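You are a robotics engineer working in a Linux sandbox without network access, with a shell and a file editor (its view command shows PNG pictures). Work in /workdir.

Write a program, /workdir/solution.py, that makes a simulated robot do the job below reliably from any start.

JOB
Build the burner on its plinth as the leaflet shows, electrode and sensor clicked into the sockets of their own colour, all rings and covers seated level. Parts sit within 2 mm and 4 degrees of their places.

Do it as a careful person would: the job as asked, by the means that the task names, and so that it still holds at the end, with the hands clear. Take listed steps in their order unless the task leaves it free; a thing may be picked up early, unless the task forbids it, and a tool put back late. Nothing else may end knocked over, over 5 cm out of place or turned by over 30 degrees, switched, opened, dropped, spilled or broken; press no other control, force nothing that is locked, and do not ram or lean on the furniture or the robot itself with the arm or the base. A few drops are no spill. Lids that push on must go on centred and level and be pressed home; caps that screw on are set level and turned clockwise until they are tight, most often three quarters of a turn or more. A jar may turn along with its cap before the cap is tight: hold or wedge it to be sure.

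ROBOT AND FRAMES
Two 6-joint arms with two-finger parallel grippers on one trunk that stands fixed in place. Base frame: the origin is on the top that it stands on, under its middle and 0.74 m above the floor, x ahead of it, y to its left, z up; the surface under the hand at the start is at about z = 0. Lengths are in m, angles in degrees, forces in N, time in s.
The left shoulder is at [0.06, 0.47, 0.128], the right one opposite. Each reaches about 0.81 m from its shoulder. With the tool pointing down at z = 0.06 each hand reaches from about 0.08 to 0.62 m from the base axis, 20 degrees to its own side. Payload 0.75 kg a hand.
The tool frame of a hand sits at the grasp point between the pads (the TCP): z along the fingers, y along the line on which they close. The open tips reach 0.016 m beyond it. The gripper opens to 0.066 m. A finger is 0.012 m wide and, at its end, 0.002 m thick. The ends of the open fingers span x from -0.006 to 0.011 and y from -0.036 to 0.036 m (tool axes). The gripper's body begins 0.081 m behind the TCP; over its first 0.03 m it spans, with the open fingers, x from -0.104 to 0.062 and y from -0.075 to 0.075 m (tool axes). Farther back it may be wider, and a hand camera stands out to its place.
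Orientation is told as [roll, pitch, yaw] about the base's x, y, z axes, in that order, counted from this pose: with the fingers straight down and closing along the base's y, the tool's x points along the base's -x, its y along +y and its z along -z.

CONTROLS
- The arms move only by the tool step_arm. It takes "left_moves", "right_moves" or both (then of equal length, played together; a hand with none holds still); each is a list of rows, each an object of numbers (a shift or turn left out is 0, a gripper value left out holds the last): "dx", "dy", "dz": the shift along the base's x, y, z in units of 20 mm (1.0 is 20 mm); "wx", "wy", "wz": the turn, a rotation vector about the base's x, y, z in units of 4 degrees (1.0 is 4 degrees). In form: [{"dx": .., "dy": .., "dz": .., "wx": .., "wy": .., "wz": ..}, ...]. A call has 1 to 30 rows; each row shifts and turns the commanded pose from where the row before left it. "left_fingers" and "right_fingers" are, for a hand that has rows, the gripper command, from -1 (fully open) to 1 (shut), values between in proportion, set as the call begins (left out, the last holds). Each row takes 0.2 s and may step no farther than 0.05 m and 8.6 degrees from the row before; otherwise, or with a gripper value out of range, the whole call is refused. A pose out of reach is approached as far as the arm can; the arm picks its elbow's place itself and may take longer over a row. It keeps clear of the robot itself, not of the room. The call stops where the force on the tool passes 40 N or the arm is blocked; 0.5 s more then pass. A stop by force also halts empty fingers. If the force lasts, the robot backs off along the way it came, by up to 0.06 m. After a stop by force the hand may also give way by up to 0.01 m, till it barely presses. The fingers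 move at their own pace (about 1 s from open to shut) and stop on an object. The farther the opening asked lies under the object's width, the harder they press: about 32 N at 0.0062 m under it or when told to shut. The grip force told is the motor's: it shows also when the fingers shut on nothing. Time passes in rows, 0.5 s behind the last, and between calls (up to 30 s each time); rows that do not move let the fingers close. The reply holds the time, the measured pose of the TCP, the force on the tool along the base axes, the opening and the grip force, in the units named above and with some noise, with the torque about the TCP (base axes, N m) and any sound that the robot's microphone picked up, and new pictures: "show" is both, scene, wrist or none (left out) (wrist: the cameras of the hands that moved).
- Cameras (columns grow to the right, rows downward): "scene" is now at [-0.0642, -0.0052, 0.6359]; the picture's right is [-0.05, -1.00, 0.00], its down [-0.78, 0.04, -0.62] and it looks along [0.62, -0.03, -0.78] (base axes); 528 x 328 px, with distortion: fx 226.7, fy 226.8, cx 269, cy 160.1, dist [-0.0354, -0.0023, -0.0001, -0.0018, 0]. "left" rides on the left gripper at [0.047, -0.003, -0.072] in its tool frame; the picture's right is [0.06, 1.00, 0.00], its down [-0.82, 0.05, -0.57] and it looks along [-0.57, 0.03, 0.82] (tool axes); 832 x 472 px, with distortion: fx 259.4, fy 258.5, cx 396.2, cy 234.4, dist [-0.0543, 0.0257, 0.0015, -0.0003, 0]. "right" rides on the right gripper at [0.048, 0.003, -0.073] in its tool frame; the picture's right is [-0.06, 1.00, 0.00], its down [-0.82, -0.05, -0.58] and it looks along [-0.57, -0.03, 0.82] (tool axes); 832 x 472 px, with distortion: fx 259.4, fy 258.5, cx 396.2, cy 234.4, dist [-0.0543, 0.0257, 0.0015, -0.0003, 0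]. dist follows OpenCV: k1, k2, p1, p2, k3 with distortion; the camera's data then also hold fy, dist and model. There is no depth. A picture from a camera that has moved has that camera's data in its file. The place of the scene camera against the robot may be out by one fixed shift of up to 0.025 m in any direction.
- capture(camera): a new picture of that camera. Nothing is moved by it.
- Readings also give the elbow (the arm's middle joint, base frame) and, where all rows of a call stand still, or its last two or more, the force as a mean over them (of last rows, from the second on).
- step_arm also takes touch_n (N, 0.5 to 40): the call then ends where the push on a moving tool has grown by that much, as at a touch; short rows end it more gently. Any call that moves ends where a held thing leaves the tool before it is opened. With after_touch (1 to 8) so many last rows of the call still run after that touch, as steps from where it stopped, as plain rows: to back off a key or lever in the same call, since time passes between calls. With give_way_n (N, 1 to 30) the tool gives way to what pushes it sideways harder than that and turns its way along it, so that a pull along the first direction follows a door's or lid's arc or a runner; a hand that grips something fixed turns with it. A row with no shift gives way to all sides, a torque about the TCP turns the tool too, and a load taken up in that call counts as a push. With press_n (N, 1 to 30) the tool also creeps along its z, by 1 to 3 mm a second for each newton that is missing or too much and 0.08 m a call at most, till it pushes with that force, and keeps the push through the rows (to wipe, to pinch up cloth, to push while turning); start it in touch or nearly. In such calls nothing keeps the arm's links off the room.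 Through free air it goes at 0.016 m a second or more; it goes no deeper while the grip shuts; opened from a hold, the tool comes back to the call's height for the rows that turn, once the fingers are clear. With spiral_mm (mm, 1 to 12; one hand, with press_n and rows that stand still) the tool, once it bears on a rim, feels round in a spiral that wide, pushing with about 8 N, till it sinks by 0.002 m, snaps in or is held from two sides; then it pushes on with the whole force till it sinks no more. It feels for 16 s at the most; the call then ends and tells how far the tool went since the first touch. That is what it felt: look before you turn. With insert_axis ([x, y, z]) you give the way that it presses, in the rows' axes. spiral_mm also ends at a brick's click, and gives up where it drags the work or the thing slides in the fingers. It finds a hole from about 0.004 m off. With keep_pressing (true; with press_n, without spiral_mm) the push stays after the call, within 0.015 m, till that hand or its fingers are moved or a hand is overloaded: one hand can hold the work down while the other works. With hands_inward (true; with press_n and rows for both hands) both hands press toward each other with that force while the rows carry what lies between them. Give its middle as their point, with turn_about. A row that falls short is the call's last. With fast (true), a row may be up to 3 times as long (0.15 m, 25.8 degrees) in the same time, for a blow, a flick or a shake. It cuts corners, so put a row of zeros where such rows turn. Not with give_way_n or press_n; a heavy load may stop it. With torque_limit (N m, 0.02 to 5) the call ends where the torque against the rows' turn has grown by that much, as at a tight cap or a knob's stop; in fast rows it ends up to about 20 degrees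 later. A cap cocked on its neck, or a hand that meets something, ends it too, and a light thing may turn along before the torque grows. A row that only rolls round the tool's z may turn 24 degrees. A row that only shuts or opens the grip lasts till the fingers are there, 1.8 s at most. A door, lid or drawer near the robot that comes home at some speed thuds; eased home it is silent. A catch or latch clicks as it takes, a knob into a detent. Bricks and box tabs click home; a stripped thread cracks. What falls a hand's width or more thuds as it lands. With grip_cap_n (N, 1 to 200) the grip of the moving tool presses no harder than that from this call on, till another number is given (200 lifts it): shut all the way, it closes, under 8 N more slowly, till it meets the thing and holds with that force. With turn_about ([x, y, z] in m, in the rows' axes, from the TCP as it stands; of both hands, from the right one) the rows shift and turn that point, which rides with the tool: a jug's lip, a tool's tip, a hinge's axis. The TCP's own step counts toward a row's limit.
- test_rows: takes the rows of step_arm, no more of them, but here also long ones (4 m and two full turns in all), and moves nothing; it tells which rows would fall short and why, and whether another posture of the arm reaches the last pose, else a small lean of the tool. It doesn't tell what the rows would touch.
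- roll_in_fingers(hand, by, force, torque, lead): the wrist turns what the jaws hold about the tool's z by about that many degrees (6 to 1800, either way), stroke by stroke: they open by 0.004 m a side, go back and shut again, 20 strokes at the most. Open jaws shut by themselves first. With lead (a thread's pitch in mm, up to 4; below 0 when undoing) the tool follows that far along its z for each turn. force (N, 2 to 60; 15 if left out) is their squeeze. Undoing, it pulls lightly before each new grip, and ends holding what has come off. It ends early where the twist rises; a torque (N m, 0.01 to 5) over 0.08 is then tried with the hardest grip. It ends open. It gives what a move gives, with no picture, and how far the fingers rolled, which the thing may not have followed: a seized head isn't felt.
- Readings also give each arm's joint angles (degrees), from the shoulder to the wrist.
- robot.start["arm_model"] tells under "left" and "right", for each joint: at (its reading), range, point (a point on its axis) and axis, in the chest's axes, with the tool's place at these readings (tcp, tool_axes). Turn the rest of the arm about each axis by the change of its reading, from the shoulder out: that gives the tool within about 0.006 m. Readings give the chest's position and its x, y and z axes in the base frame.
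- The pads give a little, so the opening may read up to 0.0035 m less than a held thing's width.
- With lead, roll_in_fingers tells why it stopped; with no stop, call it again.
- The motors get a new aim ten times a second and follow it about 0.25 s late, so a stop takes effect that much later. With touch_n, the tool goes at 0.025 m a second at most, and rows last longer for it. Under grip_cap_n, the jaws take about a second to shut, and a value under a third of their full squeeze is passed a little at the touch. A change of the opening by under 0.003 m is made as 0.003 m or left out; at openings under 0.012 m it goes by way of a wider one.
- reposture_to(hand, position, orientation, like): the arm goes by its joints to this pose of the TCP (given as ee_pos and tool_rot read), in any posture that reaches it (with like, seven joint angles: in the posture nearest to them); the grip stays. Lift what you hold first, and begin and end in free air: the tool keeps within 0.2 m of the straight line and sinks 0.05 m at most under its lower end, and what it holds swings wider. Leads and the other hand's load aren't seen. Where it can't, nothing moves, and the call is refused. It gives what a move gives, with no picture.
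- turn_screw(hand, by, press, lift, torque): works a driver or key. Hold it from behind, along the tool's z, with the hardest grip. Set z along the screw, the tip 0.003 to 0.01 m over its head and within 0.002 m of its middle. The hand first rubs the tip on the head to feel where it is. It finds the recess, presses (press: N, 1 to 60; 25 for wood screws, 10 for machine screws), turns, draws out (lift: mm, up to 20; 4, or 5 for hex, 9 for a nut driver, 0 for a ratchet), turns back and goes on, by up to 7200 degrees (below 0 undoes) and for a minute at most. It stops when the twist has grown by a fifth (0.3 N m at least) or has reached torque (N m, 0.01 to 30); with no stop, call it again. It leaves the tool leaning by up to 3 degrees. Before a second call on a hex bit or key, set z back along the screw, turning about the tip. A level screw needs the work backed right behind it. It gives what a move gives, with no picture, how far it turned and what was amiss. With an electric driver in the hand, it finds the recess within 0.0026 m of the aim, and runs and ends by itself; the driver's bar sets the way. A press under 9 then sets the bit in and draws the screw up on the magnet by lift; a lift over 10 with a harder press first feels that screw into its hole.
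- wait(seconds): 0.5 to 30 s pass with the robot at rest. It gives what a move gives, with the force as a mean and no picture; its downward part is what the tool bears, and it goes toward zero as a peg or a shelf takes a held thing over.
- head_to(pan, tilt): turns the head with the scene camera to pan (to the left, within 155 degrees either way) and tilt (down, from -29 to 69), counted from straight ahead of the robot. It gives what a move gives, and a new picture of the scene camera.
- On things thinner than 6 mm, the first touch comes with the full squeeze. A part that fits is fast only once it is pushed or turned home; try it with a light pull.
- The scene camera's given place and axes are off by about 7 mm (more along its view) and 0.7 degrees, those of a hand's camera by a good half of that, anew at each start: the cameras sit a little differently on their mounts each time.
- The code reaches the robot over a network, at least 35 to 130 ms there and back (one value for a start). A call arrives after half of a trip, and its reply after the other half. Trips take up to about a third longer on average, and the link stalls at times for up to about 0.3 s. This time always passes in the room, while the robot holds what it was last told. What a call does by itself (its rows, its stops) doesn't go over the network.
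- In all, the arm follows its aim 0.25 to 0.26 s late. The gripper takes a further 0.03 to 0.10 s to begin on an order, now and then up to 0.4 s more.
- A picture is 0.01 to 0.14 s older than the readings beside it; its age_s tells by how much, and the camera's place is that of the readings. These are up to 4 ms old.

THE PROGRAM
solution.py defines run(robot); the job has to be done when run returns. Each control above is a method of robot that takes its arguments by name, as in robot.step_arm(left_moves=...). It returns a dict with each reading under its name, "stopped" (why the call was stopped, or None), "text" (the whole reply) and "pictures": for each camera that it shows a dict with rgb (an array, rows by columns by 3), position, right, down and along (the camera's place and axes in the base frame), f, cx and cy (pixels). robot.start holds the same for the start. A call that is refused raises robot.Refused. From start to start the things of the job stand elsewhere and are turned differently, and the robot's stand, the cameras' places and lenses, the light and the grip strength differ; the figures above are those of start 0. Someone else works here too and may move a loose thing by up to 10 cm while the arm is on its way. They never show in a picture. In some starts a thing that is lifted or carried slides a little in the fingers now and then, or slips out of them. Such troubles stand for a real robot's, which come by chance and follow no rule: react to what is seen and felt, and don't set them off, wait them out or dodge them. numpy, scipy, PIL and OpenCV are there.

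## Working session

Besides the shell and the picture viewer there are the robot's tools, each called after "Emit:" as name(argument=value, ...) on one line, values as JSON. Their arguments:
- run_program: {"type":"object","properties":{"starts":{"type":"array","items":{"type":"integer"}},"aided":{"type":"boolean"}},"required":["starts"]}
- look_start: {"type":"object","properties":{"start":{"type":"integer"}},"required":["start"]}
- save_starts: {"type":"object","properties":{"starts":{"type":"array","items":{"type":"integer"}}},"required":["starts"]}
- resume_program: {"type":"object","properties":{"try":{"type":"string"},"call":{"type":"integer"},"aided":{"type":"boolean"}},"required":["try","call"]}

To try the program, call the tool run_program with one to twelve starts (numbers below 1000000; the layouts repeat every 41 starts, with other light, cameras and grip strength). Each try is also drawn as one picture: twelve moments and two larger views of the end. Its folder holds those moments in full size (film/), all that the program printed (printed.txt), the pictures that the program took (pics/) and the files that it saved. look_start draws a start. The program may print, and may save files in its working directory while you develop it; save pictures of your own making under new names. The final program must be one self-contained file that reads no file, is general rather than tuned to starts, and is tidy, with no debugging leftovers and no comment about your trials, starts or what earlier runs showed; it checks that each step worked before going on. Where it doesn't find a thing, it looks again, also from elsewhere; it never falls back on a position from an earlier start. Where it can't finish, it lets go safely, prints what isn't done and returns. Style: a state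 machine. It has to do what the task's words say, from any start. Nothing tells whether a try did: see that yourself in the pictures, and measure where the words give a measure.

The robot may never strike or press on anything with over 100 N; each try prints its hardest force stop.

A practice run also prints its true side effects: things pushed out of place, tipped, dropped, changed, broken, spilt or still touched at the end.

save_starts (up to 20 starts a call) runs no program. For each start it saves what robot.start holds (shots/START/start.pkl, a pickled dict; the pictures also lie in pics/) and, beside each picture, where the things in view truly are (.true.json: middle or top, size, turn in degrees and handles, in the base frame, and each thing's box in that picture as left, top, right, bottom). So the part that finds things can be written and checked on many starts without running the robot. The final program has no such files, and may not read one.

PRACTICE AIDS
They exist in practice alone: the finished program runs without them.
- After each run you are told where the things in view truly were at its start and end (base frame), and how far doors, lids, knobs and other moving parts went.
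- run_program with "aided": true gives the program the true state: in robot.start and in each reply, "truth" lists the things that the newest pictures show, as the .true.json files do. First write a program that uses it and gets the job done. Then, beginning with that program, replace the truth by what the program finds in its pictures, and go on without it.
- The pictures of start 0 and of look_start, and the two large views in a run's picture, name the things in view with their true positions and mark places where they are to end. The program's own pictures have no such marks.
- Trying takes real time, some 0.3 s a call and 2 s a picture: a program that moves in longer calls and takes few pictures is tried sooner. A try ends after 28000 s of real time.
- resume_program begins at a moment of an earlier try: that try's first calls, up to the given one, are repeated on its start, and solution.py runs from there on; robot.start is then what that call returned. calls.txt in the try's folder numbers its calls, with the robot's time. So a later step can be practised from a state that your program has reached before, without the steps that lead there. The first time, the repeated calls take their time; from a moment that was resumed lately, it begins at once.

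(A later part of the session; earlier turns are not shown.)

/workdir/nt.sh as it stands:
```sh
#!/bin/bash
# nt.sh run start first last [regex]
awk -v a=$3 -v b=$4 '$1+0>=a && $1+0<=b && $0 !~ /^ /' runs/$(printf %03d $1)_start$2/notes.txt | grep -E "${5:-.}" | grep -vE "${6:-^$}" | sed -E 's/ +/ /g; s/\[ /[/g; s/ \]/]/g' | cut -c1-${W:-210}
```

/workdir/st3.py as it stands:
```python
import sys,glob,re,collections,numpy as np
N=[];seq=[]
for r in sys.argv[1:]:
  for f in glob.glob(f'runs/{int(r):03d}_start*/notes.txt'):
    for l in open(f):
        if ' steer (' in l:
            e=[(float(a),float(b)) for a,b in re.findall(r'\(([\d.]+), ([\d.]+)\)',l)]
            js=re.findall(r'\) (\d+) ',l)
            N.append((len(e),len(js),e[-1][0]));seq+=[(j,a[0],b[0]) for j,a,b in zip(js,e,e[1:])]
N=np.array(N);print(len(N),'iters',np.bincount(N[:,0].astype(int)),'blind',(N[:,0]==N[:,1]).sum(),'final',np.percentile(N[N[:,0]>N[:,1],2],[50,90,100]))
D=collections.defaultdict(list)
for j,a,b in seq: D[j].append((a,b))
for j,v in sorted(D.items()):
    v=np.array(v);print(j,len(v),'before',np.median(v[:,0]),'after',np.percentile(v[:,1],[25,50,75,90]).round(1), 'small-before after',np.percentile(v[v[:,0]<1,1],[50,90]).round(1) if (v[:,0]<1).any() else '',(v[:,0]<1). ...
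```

Emit:
run_program(starts=[61,102,41,42,43,44,46,47,48,50,51,53])

```text
start 61: the program ran to its end; ended at 850 s after 630 calls; force stops 0; side effects: none; picture: runs/025_start61/film.png
truly, at the start (base frame, m): burner plinth middle [0.373, -0.021, 0.023], turned 7.0 degrees; mixing tube middle [0.225, 0.082, 0.013], turned -179.0 degrees; spoked burner head middle [0.41, 0.2, 0.023], turned -50.0 degrees; brass flame ring middle [0.294, 0.423, 0.016], turned 170.0 degrees; black cover ring middle [0.39, -0.275, 0.019], turned 109.0 degrees; small brass crown middle [0.234, -0.39, 0.022], turned -163.0 degrees; small black cover middle [0.159, -0.236, 0.008], turned 168.0 degrees; spark electrode middle [0.435, -0.385, 0.036], turned -90.0 degrees; flame sensor middle [0.375, -0.385, 0.036], turned -90.0 degrees; burner parts board middle [0.34, -0.3, 0.012], turned -90.0 degrees; burner ring board middle [0.34, 0.26, 0.006], turned -90.0 degrees; teal t-shirt middle [0.246, -0.648, 0.022], its own corners (two of the hem, then the upper outer ends) [[0.269, -0.698, 0.003], [0.24, -0.644, 0.002], [0.307, -0.615, 0.001], [0.131, -0.692, 0.001]], the middle of its top edge [0.21, -0.603, 0.002], 22% lying open
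truly, at the end (base frame, m): burner plinth middle [0.374, -0.021, 0.023], turned 6.0 degrees; mixing tube middle [0.374, -0.022, 0.05], turned 122.0 degrees; spoked burner head middle [0.374, -0.021, 0.05], turned 7.0 degrees; brass flame ring middle [0.374, -0.021, 0.062], turned 62.0 degrees; black cover ring middle [0.374, -0.021, 0.07], turned 110.0 degrees; small brass crown middle [0.373, -0.022, 0.065], turned -136.0 degrees; small black cover middle [0.374, -0.022, 0.076], turned -156.0 degrees; spark electrode middle [0.341, -0.025, 0.056], turned -89.0 degrees; flame sensor middle [0.37, 0.011, 0.056], turned -33.0 degrees; burner parts board middle [0.34, -0.3, 0.012], turned -90.0 degrees; burner ring board middle [0.34, 0.26, 0.006], turned -90.0 degrees; teal t-shirt middle [0.246, -0.648, 0.022], its own corners (two of the hem, then the upper outer ends) [[0.269, -0.698, 0.003], [0.24, -0.644, 0.002], [0.307, -0.615, 0.001], [0.131, -0.692, 0.001]], the middle of its top edge [0.21, -0.603, 0.002], 22% lying open
mixing tube: the fingers do not get round it
The burner is built.

start 102: the program ran to its end; ended at 1204 s after 882 calls; force stops 0; side effects: none; picture: runs/025_start102/film.png
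truly, at the start (base frame, m): burner plinth middle [0.373, -0.021, 0.023], turned 7.0 degrees; mixing tube middle [0.225, 0.082, 0.013], turned -180.0 degrees; spoked burner head middle [0.41, 0.2, 0.023], turned -50.0 degrees; brass flame ring middle [0.294, 0.423, 0.016], turned 170.0 degrees; black cover ring middle [0.39, -0.275, 0.019], turned 109.0 degrees; small brass crown middle [0.234, -0.39, 0.022], turned -163.0 degrees; small black cover middle [0.159, -0.236, 0.008], turned 168.0 degrees; spark electrode middle [0.435, -0.385, 0.036], turned -90.0 degrees; flame sensor middle [0.375, -0.385, 0.036], turned -90.0 degrees; burner parts board middle [0.34, -0.3, 0.012], turned -90.0 degrees; burner leaflet middle [0.605, -0.02, 0.133], turned -90.0 degrees; burner ring board middle [0.34, 0.26, 0.006], turned -90.0 degrees; teal t-shirt middle [0.245, -0.648, 0.022], its own corners (two of the hem, then the upper outer ends) [[0.268, -0.699, 0.003], [0.239, -0.644, 0.002], [0.307, -0.616, 0.001], [0.13, -0.692, 0.001]], the middle of its top edge [0.21, -0.603, 0.002], 22% lying open
truly, at the end (base frame, m): burner plinth middle [0.366, -0.02, 0.023], turned 7.0 degrees; mixing tube middle [0.366, -0.021, 0.05], turned 9.0 degrees; spoked burner head middle [0.366, -0.02, 0.05], turned 7.0 degrees; brass flame ring middle [0.366, -0.021, 0.062], turned 59.0 degrees; black cover ring middle [0.366, -0.021, 0.07], turned 114.0 degrees; small brass crown middle [0.365, -0.021, 0.065], turned -133.0 degrees; small black cover middle [0.365, -0.021, 0.076], turned -166.0 degrees; spark electrode middle [0.333, -0.024, 0.056], turned -42.0 degrees; flame sensor middle [0.362, 0.012, 0.056], turned -53.0 degrees; burner parts board middle [0.34, -0.3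, 0.012], turned -90.0 degrees; burner ring board middle [0.34, 0.26, 0.006], turned -90.0 degrees; teal t-shirt middle [0.245, -0.648, 0.022], its own corners (two of the hem, then the upper outer ends) [[0.268, -0.699, 0.003], [0.239, -0.644, 0.002], [0.307, -0.616, 0.001], [0.13, -0.692, 0.001]], the middle of its top edge [0.21, -0.603, 0.002], 22% lying open
mixing tube: the fingers do not get round it
mixing tube: the fingers do not get round it
mixing tube: the fingers do not get round it
mixing tube: the fingers do not get round it
mixing tube: it does not go home
mixing tube: it does not sit well
The burner is built.

start 41: the program ran to its end; ended at 690 s after 511 calls; force stops 0; side effects: none; picture: runs/025_start41/film.png
truly, at the start (base frame, m): burner plinth middle [0.336, -0.032, 0.023], turned 89.0 degrees; mixing tube middle [0.157, 0.085, 0.017], turned 160.0 degrees; spoked burner head middle [0.471, 0.287, 0.023], turned -162.0 degrees; brass flame ring middle [0.305, 0.312, 0.019], turned 165.0 degrees; black cover ring middle [0.411, -0.289, 0.019], turned -169.0 degrees; small brass crown middle [0.374, -0.48, 0.01], turned -22.0 degrees; small black cover middle [0.25, -0.24, 0.02], turned -90.0 degrees; spark electrode middle [0.435, -0.385, 0.036], turned -90.0 degrees; flame sensor middle [0.375, -0.385, 0.036], turned -90.0 degrees; burner leaflet middle [0.605, -0.02, 0.133], turned -90.0 degrees; burner parts board middle [0.34, -0.3, 0.012], turned -90.0 degrees; burner ring board middle [0.34, 0.26, 0.006], turned -90.0 degrees
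truly, at the end (base frame, m): burner plinth middle [0.336, -0.032, 0.023], turned 89.0 degrees; mixing tube middle [0.335, -0.033, 0.05], turned -127.0 degrees; spoked burner head middle [0.335, -0.032, 0.05], turned 90.0 degrees; brass flame ring middle [0.335, -0.032, 0.062], turned 166.0 degrees; black cover ring middle [0.335, -0.033, 0.07], turned -137.0 degrees; small brass crown middle [0.335, -0.033, 0.065], turned 8.0 degrees; small black cover middle [0.336, -0.033, 0.076], turned -96.0 degrees; spark electrode middle [0.335, -0.065, 0.056], turned -50.0 degrees; flame sensor middle [0.303, -0.032, 0.056], turned -53.0 degrees; burner parts board middle [0.34, -0.3, 0.012], turned -90.0 degrees; burner ring board middle [0.34, 0.26, 0.006], turned -90.0 degrees; teal t-shirt middle [0.246, -0.648, 0.022], its own corners (two of the hem, then the upper outer ends) [[0.269, -0.698, 0.003], [0.24, -0.644, 0.002], [0.307, -0.615, 0.001], [0.131, -0.692, 0.001]], the middle of its top edge [0.21, -0.603, 0.002], 22% lying open
The burner is built.

start 42: the program ran to its end; ended at 726 s after 541 calls; force stops 0; side effects: none; picture: runs/025_start42/film.png
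truly, at the start (base frame, m): burner plinth middle [0.304, -0.017, 0.023], turned -87.0 degrees; mixing tube middle [0.15, 0.156, 0.017], turned -51.0 degrees; spoked burner head middle [0.394, 0.203, 0.023], turned -50.0 degrees; brass flame ring middle [0.317, 0.382, 0.019], turned -64.0 degrees; black cover ring middle [0.413, -0.248, 0.019], turned -95.0 degrees; small brass crown middle [0.214, -0.425, 0.022], turned -166.0 degrees; small black cover middle [0.294, -0.202, 0.02], turned 146.0 degrees; spark electrode middle [0.435, -0.385, 0.036], turned -90.0 degrees; flame sensor middle [0.375, -0.385, 0.036], turned -90.0 degrees; burner parts board middle [0.34, -0.3, 0.012], turned -90.0 degrees; burner ring board middle [0.324, 0.263, 0.006], turned -90.0 degrees; burner leaflet middle [0.612, -0.033, 0.133], turned -91.0 degrees
truly, at the end (base frame, m): burner plinth middle [0.304, -0.016, 0.023], turned -87.0 degrees; mixing tube middle [0.304, -0.016, 0.05], turned -8.0 degrees; spoked burner head middle [0.303, -0.016, 0.05], turned -89.0 degrees; brass flame ring middle [0.303, -0.015, 0.062], turned -114.0 degrees; black cover ring middle [0.303, -0.016, 0.07], turned -57.0 degrees; small brass crown middle [0.304, -0.015, 0.065], turned -133.0 degrees; small black cover middle [0.303, -0.015, 0.076], turned 152.0 degrees; spark electrode middle [0.302, 0.016, 0.056], turned -33.0 degrees; flame sensor middle [0.336, -0.014, 0.056], turned -65.0 degrees; burner parts board middle [0.34, -0.3, 0.012], turned -90.0 degrees; burner ring board middle [0.324, 0.263, 0.006], turned -90.0 degrees; teal t-shirt middle [0.246, -0.648, 0.022], its own corners (two of the hem, then the upper outer ends) [[0.269, -0.698, 0.003], [0.24, -0.644, 0.002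], [0.307, -0.615, 0.001], [0.131, -0.692, 0.001]], the middle of its top edge [0.21, -0.603, 0.002], 22% lying open
black cover: it was moved
The burner is built.

start 43: the program ran to its end; ended at 675 s after 494 calls; force stops 0; side effects: none; picture: runs/025_start43/film.png
truly, at the start (base frame, m): burner plinth middle [0.372, -0.025, 0.023], turned -89.0 degrees; mixing tube middle [0.193, 0.125, 0.029], turned -134.0 degrees; spoked burner head middle [0.363, 0.208, 0.023], turned -111.0 degrees; brass flame ring middle [0.3, 0.408, 0.018], turned -119.0 degrees; black cover ring middle [0.388, -0.229, 0.019], turned -109.0 degrees; small brass crown middle [0.383, -0.47, 0.01], turned -159.0 degrees; small black cover middle [0.233, -0.223, 0.02], turned 48.0 degrees; spark electrode middle [0.435, -0.385, 0.036], turned -90.0 degrees; flame sensor middle [0.375, -0.385, 0.036], turned -90.0 degrees; burner parts board middle [0.34, -0.3, 0.012], turned -90.0 degrees; burner ring board middle [0.34, 0.26, 0.006], turned -90.0 degrees; burner leaflet middle [0.619, 0.005, 0.133], turned -89.0 degrees; teal t-shirt middle [0.245, -0.648, 0.022], its own corners (two of the hem, then the upper outer ends) [[0.268, -0.699, 0.003], [0.239, -0.644, 0.002], [0.307, -0.616, 0.001], [0.13, -0.692, 0.001]], the middle of its top edge [0.21, -0.603, 0.002], 22% lying open
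truly, at the end (base frame, m): burner plinth middle [0.372, -0.025, 0.023], turned -89.0 degrees; mixing tube middle [0.372, -0.025, 0.05], turned 161.0 degrees; spoked burner head middle [0.372, -0.025, 0.05], turned -90.0 degrees; brass flame ring middle [0.373, -0.025, 0.062], turned 151.0 degrees; black cover ring middle [0.373, -0.026, 0.07], turned -73.0 degrees; small brass crown middle [0.372, -0.024, 0.065], turned -38.0 degrees; small black cover middle [0.372, -0.025, 0.076], turned 44.0 degrees; spark electrode middle [0.372, 0.007, 0.056], turned -33.0 degrees; flame sensor middle [0.405, -0.025, 0.056], turned -56.0 degrees; burner parts board middle [0.34, -0.3, 0.012], turned -90.0 degrees; burner ring board middle [0.34, 0.26, 0.006], turned -90.0 degrees; teal t-shirt middle [0.245, -0.648, 0.022], its own corners (two of the hem, then the upper outer ends) [[0.268, -0.699, 0.003], [0.239, -0.644, 0.002], [0.307, -0.616, 0.001], [0.13, -0.692, 0.001]], the middle of its top edge [0.21, -0.603, 0.002], 22% lying open
The burner is built.

start 44: the program ran to its end; ended at 667 s after 500 calls; force stops 0; side effects: none; picture: runs/025_start44/film.png
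truly, at the start (base frame, m): burner plinth middle [0.3, -0.02, 0.023], turned -90.0 degrees; mixing tube middle [0.155, -0.019, 0.017], turned 30.0 degrees; spoked burner head middle [0.462, 0.286, 0.023], turned -7.0 degrees; brass flame ring middle [0.289, 0.401, 0.019], turned 132.0 degrees; black cover ring middle [0.385, -0.295, 0.019], turned -179.0 degrees; small brass crown middle [0.207, -0.434, 0.022], turned 33.0 degrees; small black cover middle [0.244, -0.223, 0.02], turned 78.0 degrees; spark electrode middle [0.419, -0.378, 0.036], turned -89.0 degrees; flame sensor middle [0.359, -0.379, 0.036], turned -89.0 degrees; burner leaflet middle [0.618, -0.029, 0.133], turned -91.0 degrees; burner ring board middle [0.34, 0.26, 0.006], turned -90.0 degrees; burner parts board middle [0.322, -0.295, 0.012], turned -89.0 degrees
truly, at the end (base frame, m): burner plinth middle [0.3, -0.02, 0.023], turned -90.0 degrees; mixing tube middle [0.3, -0.019, 0.05], turned -51.0 degrees; spoked burner head middle [0.3, -0.019, 0.05], turned -91.0 degrees; brass flame ring middle [0.3, -0.019, 0.062], turned 67.0 degrees; black cover ring middle [0.3, -0.019, 0.07], turned -127.0 degrees; small brass crown middle [0.3, -0.019, 0.065], turned 73.0 degrees; small black cover middle [0.3, -0.019, 0.076], turned 92.0 degrees; spark electrode middle [0.3, 0.013, 0.056], turned -19.0 degrees; flame sensor middle [0.333, -0.02, 0.056], turned -50.0 degrees; burner parts board middle [0.322, -0.295, 0.012], turned -89.0 degrees; burner ring board middle [0.34, 0.26, 0.006], turned -90.0 degrees; teal t-shirt middle [0.246, -0.648, 0.022], its own corners (two of the hem, then the upper outer ends) [[0.269, -0.698, 0.003], [0.24, -0.644, 0.002], [0.307, -0.615, 0.001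], [0.131, -0.692, 0.001]], the middle of its top edge [0.21, -0.603, 0.002], 22% lying open
The burner is built.

start 46: the program ran to its end; ended at 797 s after 547 calls; force stops 0; side effects: none; picture: runs/025_start46/film.png
truly, at the start (base frame, m): burner plinth middle [0.3, -0.02, 0.023], turned -90.0 degrees; mixing tube middle [0.173, 0.07, 0.017], turned -178.0 degrees; spoked burner head middle [0.47, 0.296, 0.023], turned 84.0 degrees; brass flame ring middle [0.294, 0.387, 0.019], turned 119.0 degrees; black cover ring middle [0.416, -0.292, 0.019], turned 93.0 degrees; small brass crown middle [0.3, -0.361, 0.022], turned 38.0 degrees; small black cover middle [0.191, -0.226, 0.02], turned 134.0 degrees; spark electrode middle [0.435, -0.385, 0.036], turned -90.0 degrees; flame sensor middle [0.375, -0.385, 0.036], turned -90.0 degrees; burner leaflet middle [0.605, -0.02, 0.133], turned -90.0 degrees; burner parts board middle [0.34, -0.3, 0.012], turned -90.0 degrees; burner ring board middle [0.33, 0.28, 0.006], turned -89.0 degrees
truly, at the end (base frame, m): burner plinth middle [0.3, -0.02, 0.023], turned -90.0 degrees; mixing tube middle [0.3, -0.02, 0.05], turned 83.0 degrees; spoked burner head middle [0.3, -0.02, 0.05], turned -90.0 degrees; brass flame ring middle [0.3, -0.02, 0.062], turned 10.0 degrees; black cover ring middle [0.3, -0.02, 0.07], turned 145.0 degrees; small brass crown middle [0.3, -0.019, 0.065], turned 59.0 degrees; small black cover middle [0.3, -0.02, 0.076], turned 113.0 degrees; spark electrode middle [0.3, 0.013, 0.056], turned -51.0 degrees; flame sensor middle [0.332, -0.02, 0.056], turned -37.0 degrees; burner parts board middle [0.34, -0.3, 0.012], turned -90.0 degrees; burner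 ring board middle [0.33, 0.28, 0.006], turned -89.0 degrees; teal t-shirt middle [0.245, -0.648, 0.022], its own corners (two of the hem, then the upper outer ends) [[0.268, -0.699, 0.003], [0.239, -0.644, 0.002], [0.307, -0.616, 0.001], [0.13, -0.692, 0.001]], the middle of its top edge [0.21, -0.603, 0.002], 22% lying open
mixing tube: the fingers do not get round it
The burner is built.

start 47: the program ran to its end; ended at 657 s after 490 calls; force stops 0; side effects: none; picture: runs/025_start47/film.png
truly, at the start (base frame, m): burner plinth middle [0.303, -0.061, 0.023], turned -91.0 degrees; mixing tube middle [0.212, 0.082, 0.029], turned -157.0 degrees; spoked burner head middle [0.41, 0.15, 0.023], turned -50.0 degrees; brass flame ring middle [0.324, 0.361, 0.018], turned -21.0 degrees; black cover ring middle [0.344, -0.333, 0.019], turned 94.0 degrees; small brass crown middle [0.397, -0.506, 0.016], turned -146.0 degrees; small black cover middle [0.169, -0.291, 0.01], turned -62.0 degrees; spark electrode middle [0.433, -0.428, 0.036], turned -90.0 degrees; flame sensor middle [0.373, -0.428, 0.036], turned -90.0 degrees; burner parts board middle [0.338, -0.344, 0.012], turned -90.0 degrees; teal t-shirt middle [0.245, -0.698, 0.022], its own corners (two of the hem, then the upper outer ends) [[0.268, -0.749, 0.003], [0.239, -0.694, 0.002], [0.307, -0.666, 0.001], [0.13, -0.742, 0.001]], the middle of its top edge [0.21, -0.653, 0.002], 22% lying open; burner ring board middle [0.34, 0.21, 0.006], turned -90.0 degrees
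truly, at the end (base frame, m): burner plinth middle [0.303, -0.061, 0.023], turned -91.0 degrees; mixing tube middle [0.303, -0.061, 0.05], turned 177.0 degrees; spoked burner head middle [0.304, -0.061, 0.05], turned -91.0 degrees; brass flame ring middle [0.304, -0.06, 0.062], turned -136.0 degrees; black cover ring middle [0.303, -0.061, 0.07], turned 116.0 degrees; small brass crown middle [0.303, -0.061, 0.065], turned -34.0 degrees; small black cover middle [0.304, -0.061, 0.076], turned 176.0 degrees; spark electrode middle [0.304, -0.028, 0.056], turned -37.0 degrees; flame sensor middle [0.335, -0.061, 0.056], turned -51.0 degrees; burner parts board middle [0.336, -0.344, 0.012], turned -90.0 degrees; burner ring board middle [0.34, 0.21, 0.006], turned -90.0 degrees; teal t-shirt middle [0.245, -0.698, 0.022], its own corners (two of the hem, then the upper outer ends) [[0.268, -0.749, 0.003], [0.239, -0.694, 0.002], [0.307, -0.666, 0.001], [0.13, -0.742, 0.001]], the middle of its top edge [0.21, -0.653, 0.002], 22% lying open
The burner is built.

start 48: the program ran to its end; ended at 830 s after 647 calls; force stops 0; side effects: none; picture: runs/025_start48/film.png
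truly, at the start (base frame, m): burner plinth middle [0.3, -0.02, 0.023], turned -90.0 degrees; mixing tube middle [0.15, 0.17, 0.017], turned -3.0 degrees; spoked burner head middle [0.322, 0.233, 0.023], turned 108.0 degrees; brass flame ring middle [0.267, 0.408, 0.019], turned -131.0 degrees; black cover ring middle [0.403, -0.266, 0.019], turned -170.0 degrees; small brass crown middle [0.432, -0.484, 0.01], turned 84.0 degrees; small black cover middle [0.159, -0.216, 0.008], turned -156.0 degrees; spark electrode middle [0.435, -0.385, 0.036], turned -90.0 degrees; flame sensor middle [0.375, -0.385, 0.036], turned -90.0 degrees; burner parts board middle [0.34, -0.3, 0.012], turned -90.0 degrees; burner ring board middle [0.321, 0.265, 0.006], turned -92.0 degrees; burner leaflet middle [0.615, -0.067, 0.133], turned -91.0 degrees
truly, at the end (base frame, m): burner plinth middle [0.298, -0.017, 0.023], turned -90.0 degrees; mixing tube middle [0.299, -0.017, 0.05], turned 14.0 degrees; spoked burner head middle [0.298, -0.017, 0.05], turned -90.0 degrees; brass flame ring middle [0.299, -0.017, 0.062], turned 144.0 degrees; black cover ring middle [0.299, -0.017, 0.07], turned -129.0 degrees; small brass crown middle [0.298, -0.018, 0.065], turned 135.0 degrees; small black cover middle [0.298, -0.018, 0.076], turned 148.0 degrees; spark electrode middle [0.298, 0.015, 0.056], turned 5.0 degrees; flame sensor middle [0.331, -0.017, 0.056], turned -66.0 degrees; burner parts board middle [0.34, -0.3, 0.012], turned -90.0 degrees; burner ring board middle [0.321, 0.265, 0.006], turned -92.0 degrees; teal t-shirt middle [0.246, -0.648, 0.022], its own corners (two of the hem, then the upper outer ends) [[0.269, -0.698, 0.003], [0.24, -0.644, 0.002], [0.307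, -0.615, 0.001], [0.131, -0.692, 0.001]], the middle of its top edge [0.21, -0.603, 0.002], 22% lying open
black cover: it was moved
black cover: it does not sit well
The burner is built.

start 50: the program ran to its end; ended at 689 s after 528 calls; force stops 0; side effects: none; picture: runs/025_start50/film.png
truly, at the start (base frame, m): burner plinth middle [0.305, -0.024, 0.023], turned -87.0 degrees; mixing tube middle [0.234, 0.166, 0.029], turned 86.0 degrees; spoked burner head middle [0.395, 0.207, 0.023], turned -54.0 degrees; brass flame ring middle [0.316, 0.387, 0.019], turned 177.0 degrees; black cover ring middle [0.383, -0.265, 0.019], turned 162.0 degrees; small brass crown middle [0.248, -0.442, 0.022], turned -73.0 degrees; small black cover middle [0.149, -0.272, 0.008], turned -41.0 degrees; spark electrode middle [0.435, -0.385, 0.036], turned -90.0 degrees; flame sensor middle [0.375, -0.385, 0.036], turned -90.0 degrees; burner parts board middle [0.34, -0.3, 0.012], turned -90.0 degrees; burner ring board middle [0.329, 0.271, 0.006], turned -94.0 degrees; burner leaflet middle [0.622, -0.015, 0.133], turned -90.0 degrees
truly, at the end (base frame, m): burner plinth middle [0.305, -0.024, 0.023], turned -87.0 degrees; mixing tube middle [0.305, -0.024, 0.05], turned 108.0 degrees; spoked burner head middle [0.304, -0.024, 0.05], turned -88.0 degrees; brass flame ring middle [0.304, -0.024, 0.062], turned 115.0 degrees; black cover ring middle [0.304, -0.025, 0.07], turned 177.0 degrees; small brass crown middle [0.305, -0.023, 0.065], turned -28.0 degrees; small black cover middle [0.305, -0.023, 0.076], turned -34.0 degrees; spark electrode middle [0.303, 0.009, 0.056], turned -46.0 degrees; flame sensor middle [0.337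, -0.023, 0.056], turned -46.0 degrees; burner parts board middle [0.34, -0.3, 0.012], turned -90.0 degrees; burner ring board middle [0.329, 0.271, 0.006], turned -94.0 degrees; teal t-shirt middle [0.245, -0.648, 0.022], its own corners (two of the hem, then the upper outer ends) [[0.268, -0.699, 0.003], [0.239, -0.644, 0.002], [0.307, -0.616, 0.001], [0.13, -0.692, 0.001]], the middle of its top edge [0.21, -0.603, 0.002], 22% lying open
The burner is built.

start 51: the program ran to its end; ended at 760 s after 577 calls; force stops 0; side effects: none; picture: runs/025_start51/film.png
truly, at the start (base frame, m): burner plinth middle [0.34, -0.022, 0.023], turned 171.0 degrees; mixing tube middle [0.249, 0.148, 0.029], turned 171.0 degrees; spoked burner head middle [0.41, 0.2, 0.023], turned -50.0 degrees; brass flame ring middle [0.3, 0.325, 0.019], turned -90.0 degrees; black cover ring middle [0.405, -0.24, 0.019], turned -90.0 degrees; small brass crown middle [0.272, -0.348, 0.022], turned 73.0 degrees; small black cover middle [0.207, -0.23, 0.02], turned 164.0 degrees; spark electrode middle [0.435, -0.385, 0.036], turned -90.0 degrees; flame sensor middle [0.375, -0.385, 0.036], turned -90.0 degrees; burner parts board middle [0.34, -0.3, 0.012], turned -90.0 degrees; burner leaflet middle [0.618, -0.034, 0.133], turned -90.0 degrees; burner ring board middle [0.34, 0.26, 0.006], turned -90.0 degrees; teal t-shirt middle [0.246, -0.648, 0.022], its own corners (two of the hem, then the upper outer ends) [[0.269, -0.698, 0.003], [0.24, -0.644, 0.002], [0.307, -0.615, 0.001], [0.131, -0.692, 0.001]], the middle of its top edge [0.21, -0.603, 0.002], 22% lying open
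truly, at the end (base frame, m): burner plinth middle [0.34, -0.022, 0.023], turned 171.0 degrees; mixing tube middle [0.34, -0.022, 0.05], turned 155.0 degrees; spoked burner head middle [0.34, -0.022, 0.05], turned 171.0 degrees; brass flame ring middle [0.34, -0.021, 0.062], turned -99.0 degrees; black cover ring middle [0.34, -0.021, 0.07], turned -49.0 degrees; small brass crown middle [0.34, -0.022, 0.065], turned 97.0 degrees; small black cover middle [0.34, -0.023, 0.076], turned 129.0 degrees; spark electrode middle [0.372, -0.027, 0.056], turned -47.0 degrees; flame sensor middle [0.335, -0.054, 0.056], turned -56.0 degrees; burner parts board middle [0.34, -0.3, 0.012], turned -90.0 degrees; burner ring board middle [0.34, 0.26, 0.006], turned -90.0 degrees; teal t-shirt middle [0.246, -0.648, 0.022], its own corners (two of the hem, then the upper outer ends) [[0.269, -0.698, 0.003], [0.24, -0.644, 0.002], [0.307, -0.615, 0.001], [0.131, -0.692, 0.001]], the middle of its top edge [0.21, -0.603, 0.002], 22% lying open
black ring: it does not sit well
The burner is built.

start 53: the program ran to its end; ended at 750 s after 548 calls; force stops 0; side effects: none; picture: runs/025_start53/film.png
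truly, at the start (base frame, m): burner plinth middle [0.305, -0.013, 0.023], turned -89.0 degrees; mixing tube middle [0.171, 0.027, 0.017], turned -166.0 degrees; spoked burner head middle [0.458, 0.29, 0.023], turned 85.0 degrees; brass flame ring middle [0.295, 0.349, 0.019], turned -94.0 degrees; black cover ring middle [0.409, -0.263, 0.019], turned 164.0 degrees; small brass crown middle [0.292, -0.334, 0.022], turned 162.0 degrees; small black cover middle [0.242, -0.223, 0.02], turned -100.0 degrees; spark electrode middle [0.435, -0.385, 0.036], turned -90.0 degrees; flame sensor middle [0.375, -0.385, 0.036], turned -90.0 degrees; burner parts board middle [0.34, -0.3, 0.012], turned -90.0 degrees; burner ring board middle [0.331, 0.282, 0.006], turned -94.0 degrees; burner leaflet middle [0.614, -0.012, 0.133], turned -91.0 degrees
truly, at the end (base frame, m): burner plinth middle [0.305, -0.013, 0.023], turned -89.0 degrees; mixing tube middle [0.306, -0.013, 0.05], turned 106.0 degrees; spoked burner head middle [0.306, -0.013, 0.05], turned -89.0 degrees; brass flame ring middle [0.305, -0.012, 0.062], turned -110.0 degrees; black cover ring middle [0.305, -0.013, 0.07], turned -179.0 degrees; small brass crown middle [0.306, -0.012, 0.065], turned 179.0 degrees; small black cover middle [0.306, -0.012, 0.076], turned -101.0 degrees; spark electrode middle [0.305, 0.019, 0.056], turned -40.0 degrees; flame sensor middle [0.338, -0.013, 0.056], turned -53.0 degrees; burner ring board middle [0.331, 0.282, 0.006], turned -94.0 degrees; burner parts board middle [0.34, -0.3, 0.012], turned -90.0 degrees; teal t-shirt middle [0.246, -0.648, 0.022], its own corners (two of the hem, then the upper outer ends) [[0.269, -0.698, 0.003], [0.24, -0.644, 0.002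], [0.307, -0.615, 0.001], [0.131, -0.692, 0.001]], the middle of its top edge [0.21, -0.603, 0.002], 22% lying open
black ring: it was moved
The burner is built.
```

```bash
cd /workdir; cp -r src src_v25; for d in runs/025_*; do echo -n "${d#runs/025_start}: "; grep -E "SETBACK|heard|!!" $d/notes.txt | cut -c1-110 | sed -E "s/heard \['heard: //g; s/^([0-9]+) [0-9.]+/\1/; s/SETBACK//" | tr '\n' ';' | cut -c1-700; echo; done; for s in 42 48 53; do grep -B3 "SETBACK it was moved" runs/025_start$s/notes.txt | grep "last look"; done; grep -B12 "SETBACK the fingers" runs/025_start46/notes.txt | cut -c1-150; python3 st3.py 25 | head -1
```

```text
102: 137 snap'] 1;196 snap'] 2;240  the fingers do not get round it;312  the fingers do not get round it;384  the fingers do not get round it;452  the fingers do not get round it;556  it does not go home;572 pop'] 1;576 snap'] 2;584  it does not sit well;

41: 129 snap'] 1;195 snap'] 2;208 !! None ["left hand out of reach, approached as far as the arm can: row 6 (row 6: the arm would meet;209 !! None ["left hand out of reach, approached as far as the arm can: row 1 (row 1: the arm would meet;

42: 135 snap'] 1;204 snap'] 2;455  it was moved;

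43: 137 snap'] 1;206 snap'] 2;

44: 137 snap'] 1;208 snap'] 2;

46: 131 snap'] 1;192 snap'] 2;218  the fingers do not get round it;338 pop'] 1;339 snap'] 2;

47: 131 snap'] 1;202 snap'] 2;

48: 151 snap'] 1;219 snap'] 2;304 pop, pop'] 0;335 snap'] 1;356 snap'] 2;518  it was moved;599  it does not sit well;

50: 138 snap'] 1;205 snap'] 2;

51: 149 snap'] 1;210 snap'] 2;441  it does not sit well;

53: 133 snap'] 1;213 snap'] 2;376  it was moved;

61: 125 snap'] 1;207 snap'] 2;251  the fingers do not get round it;341 pop'] 1;345 snap'] 2;389 pop'] 1;417 snap'] 2;

455 623.8 last look 0.36 0.02 [0.54 0.13] [-0.2  0.3  0.6][ 0.07  0.02 -0.  ]
518 688.5 last look 0.08 0.11 [0.89 0.49] [ 1.3 -3.1  4.3][-0.04 -0.18  0.  ]
376 529.8 last look 0.27 0.06 [0.44 0.29] [0.3 0.1 0. ][-0.22 -0.23  0.  ]
202 312.4 inspect 0.7 [0.77 0.51] [ 0.447  1.13  -2.053] [ 0.177  0.07  -0.001] 0.7
202 312.4 == grasp mixing tube
202 312.4 plans [(1.9, 'right', 18, 41), (2.1, 'right', 12, 41), (2.1, 'left', 12, 41), (2.2, 'left', 18, 41)]
204 317.1 swing right [ 0.  -1.5  0.4][ 0.39 -0.05 -0.42] q [ 71.  39.  58.  18.  78. -83.]
207 320.8 last look 0.69 0.66 [0.68 0.56] [-0.4 -0.6  0.6][-0.22  0.44  0.01]
209 323.2 hover -1.9 0 drag 1.58
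209 323.2 reach [0.3 1.1 1.9][ 0.31 -0.23 -0.09]
212 327.7 hover -2.5 1 drag 1.26
212 327.7 reach [1.3 0.6 2.5][ 0.04 -0.08 -0.27]
215 332.3 hover -2.8 1 drag 1.1
215 332.3 reach [0.9 1.3 2.8][ 0.59 -0.24 -0.22]
217 335.6 reach [ -3.   -2.9 -12.7][-0.58  0.09  0.13]
218 336.8 SETBACK the fingers do not get round it
177 iters [ 0  9 46 37 31 25 12  8  5  2  2] blind 0 final [0.4 0.7 0.9]
```

View /workdir/runs/025_start102/film.png

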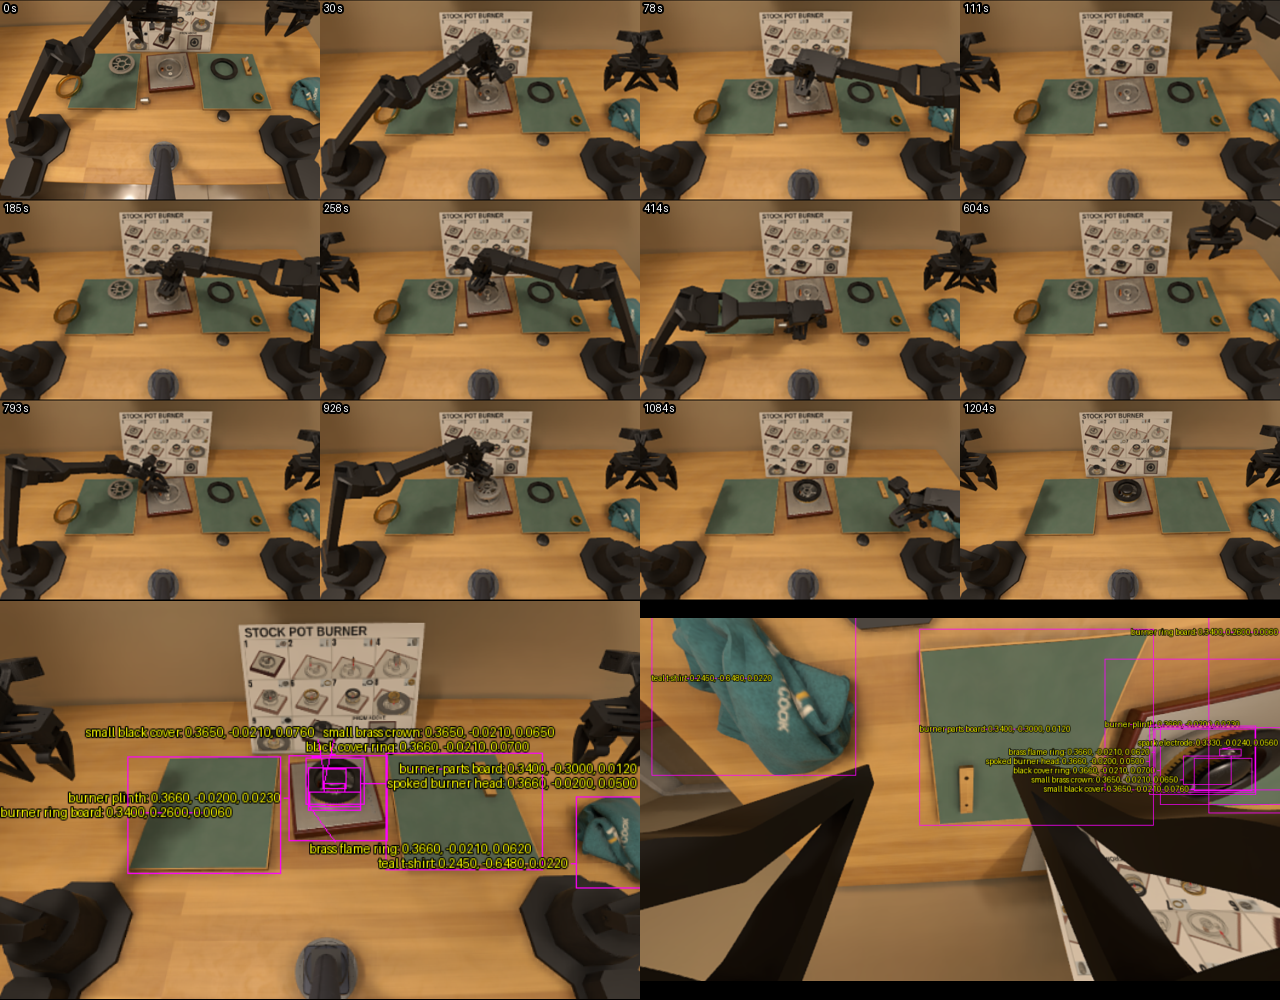

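```bash
cd /workdir; export W=140; ./nt.sh 25 42 445 500 "inspect [0-9]|search black c"; ./nt.sh 25 48 505 560 "inspect [0-9]|search black c"; ./nt.sh 25 53 365 420 "inspect [0-9]|search black r"; echo; ./nt.sh 25 48 285 322 . "swing|== "; echo; ./nt.sh 25 61 375 402 . "swing|== " ; echo; ./nt.sh 25 46 322 345 . "swing|== "
```

```text
450 617.2 inspect 0.75 [0.32 0.22] [0.611 0.395 -0.127] [0.296 -0.204 0.011] 0.3
484 654.9 search black cover 0.65 (array([0.244, -0.226, 0.016]), 4)
490 668.3 inspect 0.68 [0.31 0.21] [-0.003 0.693 1.917] [0.244 -0.226 0.011] 1.5
513 681.0 inspect 0.85 [0.44 0.27] [-0.113 0.219 0.603] [0.164 -0.215 -0.001] 0.6
547 718.7 search black cover 0.75 (array([0.125, -0.154, 0.006]), 0)
554 731.0 inspect 0.85 [0.39 0.28] [0.197 0.089 -0.701] [0.125 -0.154 -0.001] 0.0
371 522.2 inspect 0.42 [0.33 0.3] [-0.261 0.306 1.544] [0.412 -0.265 0.011] 0.1
405 561.2 search black ring 0.55 (array([0.391, -0.243, 0.017]), 1)
411 582.0 inspect 0.47 [0.32 0.28] [0. 0.074 0.986] [0.391 -0.243 0.011] 0.0

286 392.1 hold 0.62 462 [0.4 -0.2 -1.2][0.37 0.25 -0.08] slid 0.63 [0.4 -0.2 -1.3][0.43 0.18 -0.08]
286 392.1 seats [0.7]
290 402.3 hold 0.57 462 [0.5 -0.2 -1.3][0.44 0.1 -0.14] slid 0.57 [0.5 -0.2 -1.4][0.46 0.08 -0.15]
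290 402.3 plinth 0.53 171 [0.2 -0.7 -0.2][-0.13 0.16 0.02]
296 409.7 hover -1.4 4 drag 1.91
298 411.2 hold 0.57 462 [0.6 -0.2 -1.3][0.39 0.16 -0.24] slid 0.56 [0.6 -0.2 -1.3][0.41 0.2 -0.23]
298 411.2 plinth 0.48 223 [-0.1 -0.4 0.3][-0.2 -0.11 -0.03]
301 413.8 steer (3.0, 0.3) 04 (1.7, 1.0) 34 (2.1, 1.1) 34 (0.1, 0.7) [-0.1 -0.1 -0.][0.83 0.4 -0.06]
302 414.5 hold 0.57 460 [0.6 -0.1 -1.3][0.36 0.14 -0.24] slid 0.57 [0.6 -0.1 -1.3][0.37 0.04 -0.25]
302 414.5 plinth 0.46 274 [0.1 0.3 -0.2][0.01 -0.22 0.13]
302 414.5 aligned [1.4 0.9 34.7][0.76 -2.04 -0.07]
303 417.4 dipped [-0.9 -0.2 19.1][0.27 -0.4 -0.18] [-3.8 8.5 -0.5]
304 420.0 heard ['heard: pop, pop'] 0
305 420.7 sink [0.0] [-4.4 7.7 1.8]
305 420.7 sunk [-3.9 -1.2 1.4][0.21 -0.24 -0.07]
306 421.5 hold 0.57 392 [0.5 -0.1 -1.6][-0.07 0.18 -0.01] slid 0.57 [0.5 -0.1 -1.7][-0.06 0.08 -0.02]
306 421.5 plinth 0.48 283 [-1.1 2.5 0.6][0.18 0.21 -0.04]
306 421.5 in [-1.4 -0.3 1.2][0.74 -0.7 -0.27]
307 422.8 relaxed [-1.3 -0.6 1.7][0.91 -1.13 -0.47] [8.6 -19.7 0.6]
308 424.6 grip 0.030700000000000005 0.0308
308 424.6 let go [-0.9 -0.4 1.7][0.96 -1.2 -0.48] [2.1 -4.6 0.6]
316 434.8 plinth 0.56 788 [-0.6 1.2 -0.2][0.21 -0.12 0.05]
316 434.8 verify 0.54 [0.95 0.15] [-0.3 -0.1 0.1][-0.04 -0.05 -0.12] level 0.54 [-0.327 -0.046 0.06]
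316 434.8 plans [(0.5, 'right', 0, 18), (0.5, 'right', 0, 18), (0.5, 'right', 0, 18), (0.5, 'right', 0, 18)]
322 446.1 hover -2.5 0 drag 0.98
322 446.1 reach [0.4 -0. 2.5][0.22 -0.04 -0.16]

376 536.5 hold 0.62 471 [0.8 0.2 0.][0.11 -0.36 2.31] slid 0.63 [0.7 0.2 0.][0.13 -0.41 2.29]
376 536.5 plinth 0.54 268 [-0.2 -0.2 -0.2][0.06 0.18 -0.04]
379 540.4 hover -0.3 1 drag 1.76
381 542.0 hold 0.59 470 [0.7 0.2 -0.][0.12 -0.43 2.43] slid 0.59 [0.7 0.2 0.][0.14 -0.49 2.38]
381 542.0 plinth 0.5 251 [0.1 0.1 0.1][-0.19 -0.13 -0.11]
382 543.3 steer (1.7, 0.3) 4 (0.5, 0.3) [0.2 -0.4 -0.][0.19 -0.05 -0.25]
383 544.1 hold 0.6 471 [0.7 0.2 0.][0.12 -0.4 2.39] slid 0.6 [0.7 0.2 0.][0.12 -0.47 2.38]
383 544.1 plinth 0.51 251 [-0.2 0.2 -0.][-0.03 0.03 -0.05]
385 546.1 steer (0.5, 0.3) 5 (2.0, 0.5) 4 (0.1, 0.5) [0.1 -0.1 -0.][0.49 0.28 0.17]
386 547.0 hold 0.57 471 [0.7 0.2 0.][0.11 -0.43 2.42] slid 0.57 [0.7 0.2 0.1][0.15 -0.47 2.39]
386 547.0 plinth 0.52 187 [0.3 -0.4 0.1][0.06 -0.32 0.18]
386 547.0 aligned [0.8 -0.5 35.][-1.66 -0.57 -0.36]
387 549.8 dipped [-1. 2.1 22.3][-0.39 0.27 -0.52] [-7.4 9.2 -3.2]
389 553.6 heard ['heard: pop'] 1
389 553.6 sink [-0.0] [-6.1 9.2 -6.]
389 553.6 sunk [-0.6 1.5 1.4][-0.69 -0.3 0.58]
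390 554.5 hold 0.59 399 [0.3 0.2 -0.1][0.21 -0.43 1.9] slid 0.59 [0.2 0.2 -0.][0.2 -0.47 1.89]
390 554.5 plinth 0.5 243 [-0.3 -0. -0.2][-0.15 0.13 0.15]
390 554.5 in [-0.1 1.1 1.9][-0.64 -0.32 0.94]
391 555.9 relaxed [-0. 0.9 1.3][-1.2 -0.64 1.14] [15.1 -20.6 1.5]
392 556.9 grip 0.030700000000000005 0.0304
392 556.9 let go [-1.2 2.5 0.3][-0.96 -0.45 0.71] [9.2 -13.1 -1.3]
400 565.8 plinth 0.61 737 [0.3 0.4 0.4][-0.01 -0.07 -0.13]
400 565.8 verify 0.6 [0.92 0.06] [-0.2 0.9 0.4][0.18 0.13 1.11] level 0.59 [-0.183 0.817 0.366]
400 565.8 plans [(0.5, 'left', 0, 18), (0.7, 'left', 0, 18), (0.8, 'left', 0, 18), (0.8, 'left', 0, 18)]

324 505.0 hold 0.55 316 [0.2 0.2 0.][-0.22 -0.12 -0.06] slid 0.55 [0.2 0.2 0.][-0.22 -0.12 -0.06]
324 505.0 plinth 0.46 315 [0.5 -0.5 -0.2][0.12 -0.23 -0.12]
327 509.9 hover 1.2 1 drag 1.53
329 511.6 hold 0.53 316 [0.2 0.2 0.][-0.28 -0.06 0.16] slid 0.53 [0.2 0.2 0.][-0.26 -0.05 0.16]
329 511.6 plinth 0.54 200 [-0.2 0.2 0.2][-0.08 -0.25 -0.08]
336 518.1 steer (2.1, 0.6) 4 (1.2, 0.7) 4 (1.5, 0.7) 34 (1.2, 0.9) 3 (1.7, 0.7) 4 (1.2, 0.7) 4 (1.2, 0.6) 4 (0.6, 0.5) [0. 0.6 -0.][0.36 -0.
337 518.9 hold 0.53 316 [0.2 0.2 0.][-0.28 -0.07 0.15] slid 0.53 [0.2 0.2 0.1][-0.25 -0.06 0.14]
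337 518.9 plinth 0.52 218 [0. -0.1 0.1][0.15 0.09 0.03]
337 518.9 aligned [1.8 0.7 38.][0.38 -1.96 -0.35]
338 522.6 heard ['heard: pop'] 1
338 522.6 dipped [-1.2 -0.7 15.7][-0.87 -0.02 -0.36] [-3.6 9. -1.8]
339 525.0 heard ['heard: snap'] 2
340 526.3 sink [-0.27] [5.1 -7.1 15.7]
340 526.3 sunk [-1.2 -0.8 0.6][-0.01 -0.02 -0.53]
341 527.1 hold 0.58 295 [0.7 0.2 0.2][-0.39 0.16 0.74] slid 0.58 [0.7 0.2 0.2][-0.4 0.11 0.73]
341 527.1 plinth 0.75 89 [-0.4 0.6 0.][-0.06 0.23 0.05]
341 527.1 in [-0.3 -1. 0.5][0.07 -0.12 -1.18]
342 528.7 relaxed [-0.1 -1. 0.5][0.12 -0.31 -1.24] [8.6 -15.7 3.]
343 529.8 grip 0.025700000000000004 0.0255
343 529.8 let go [-0.2 -1.9 0.5][-0.01 -0.28 -1.63] [0.1 -1.5 -1.9]
```

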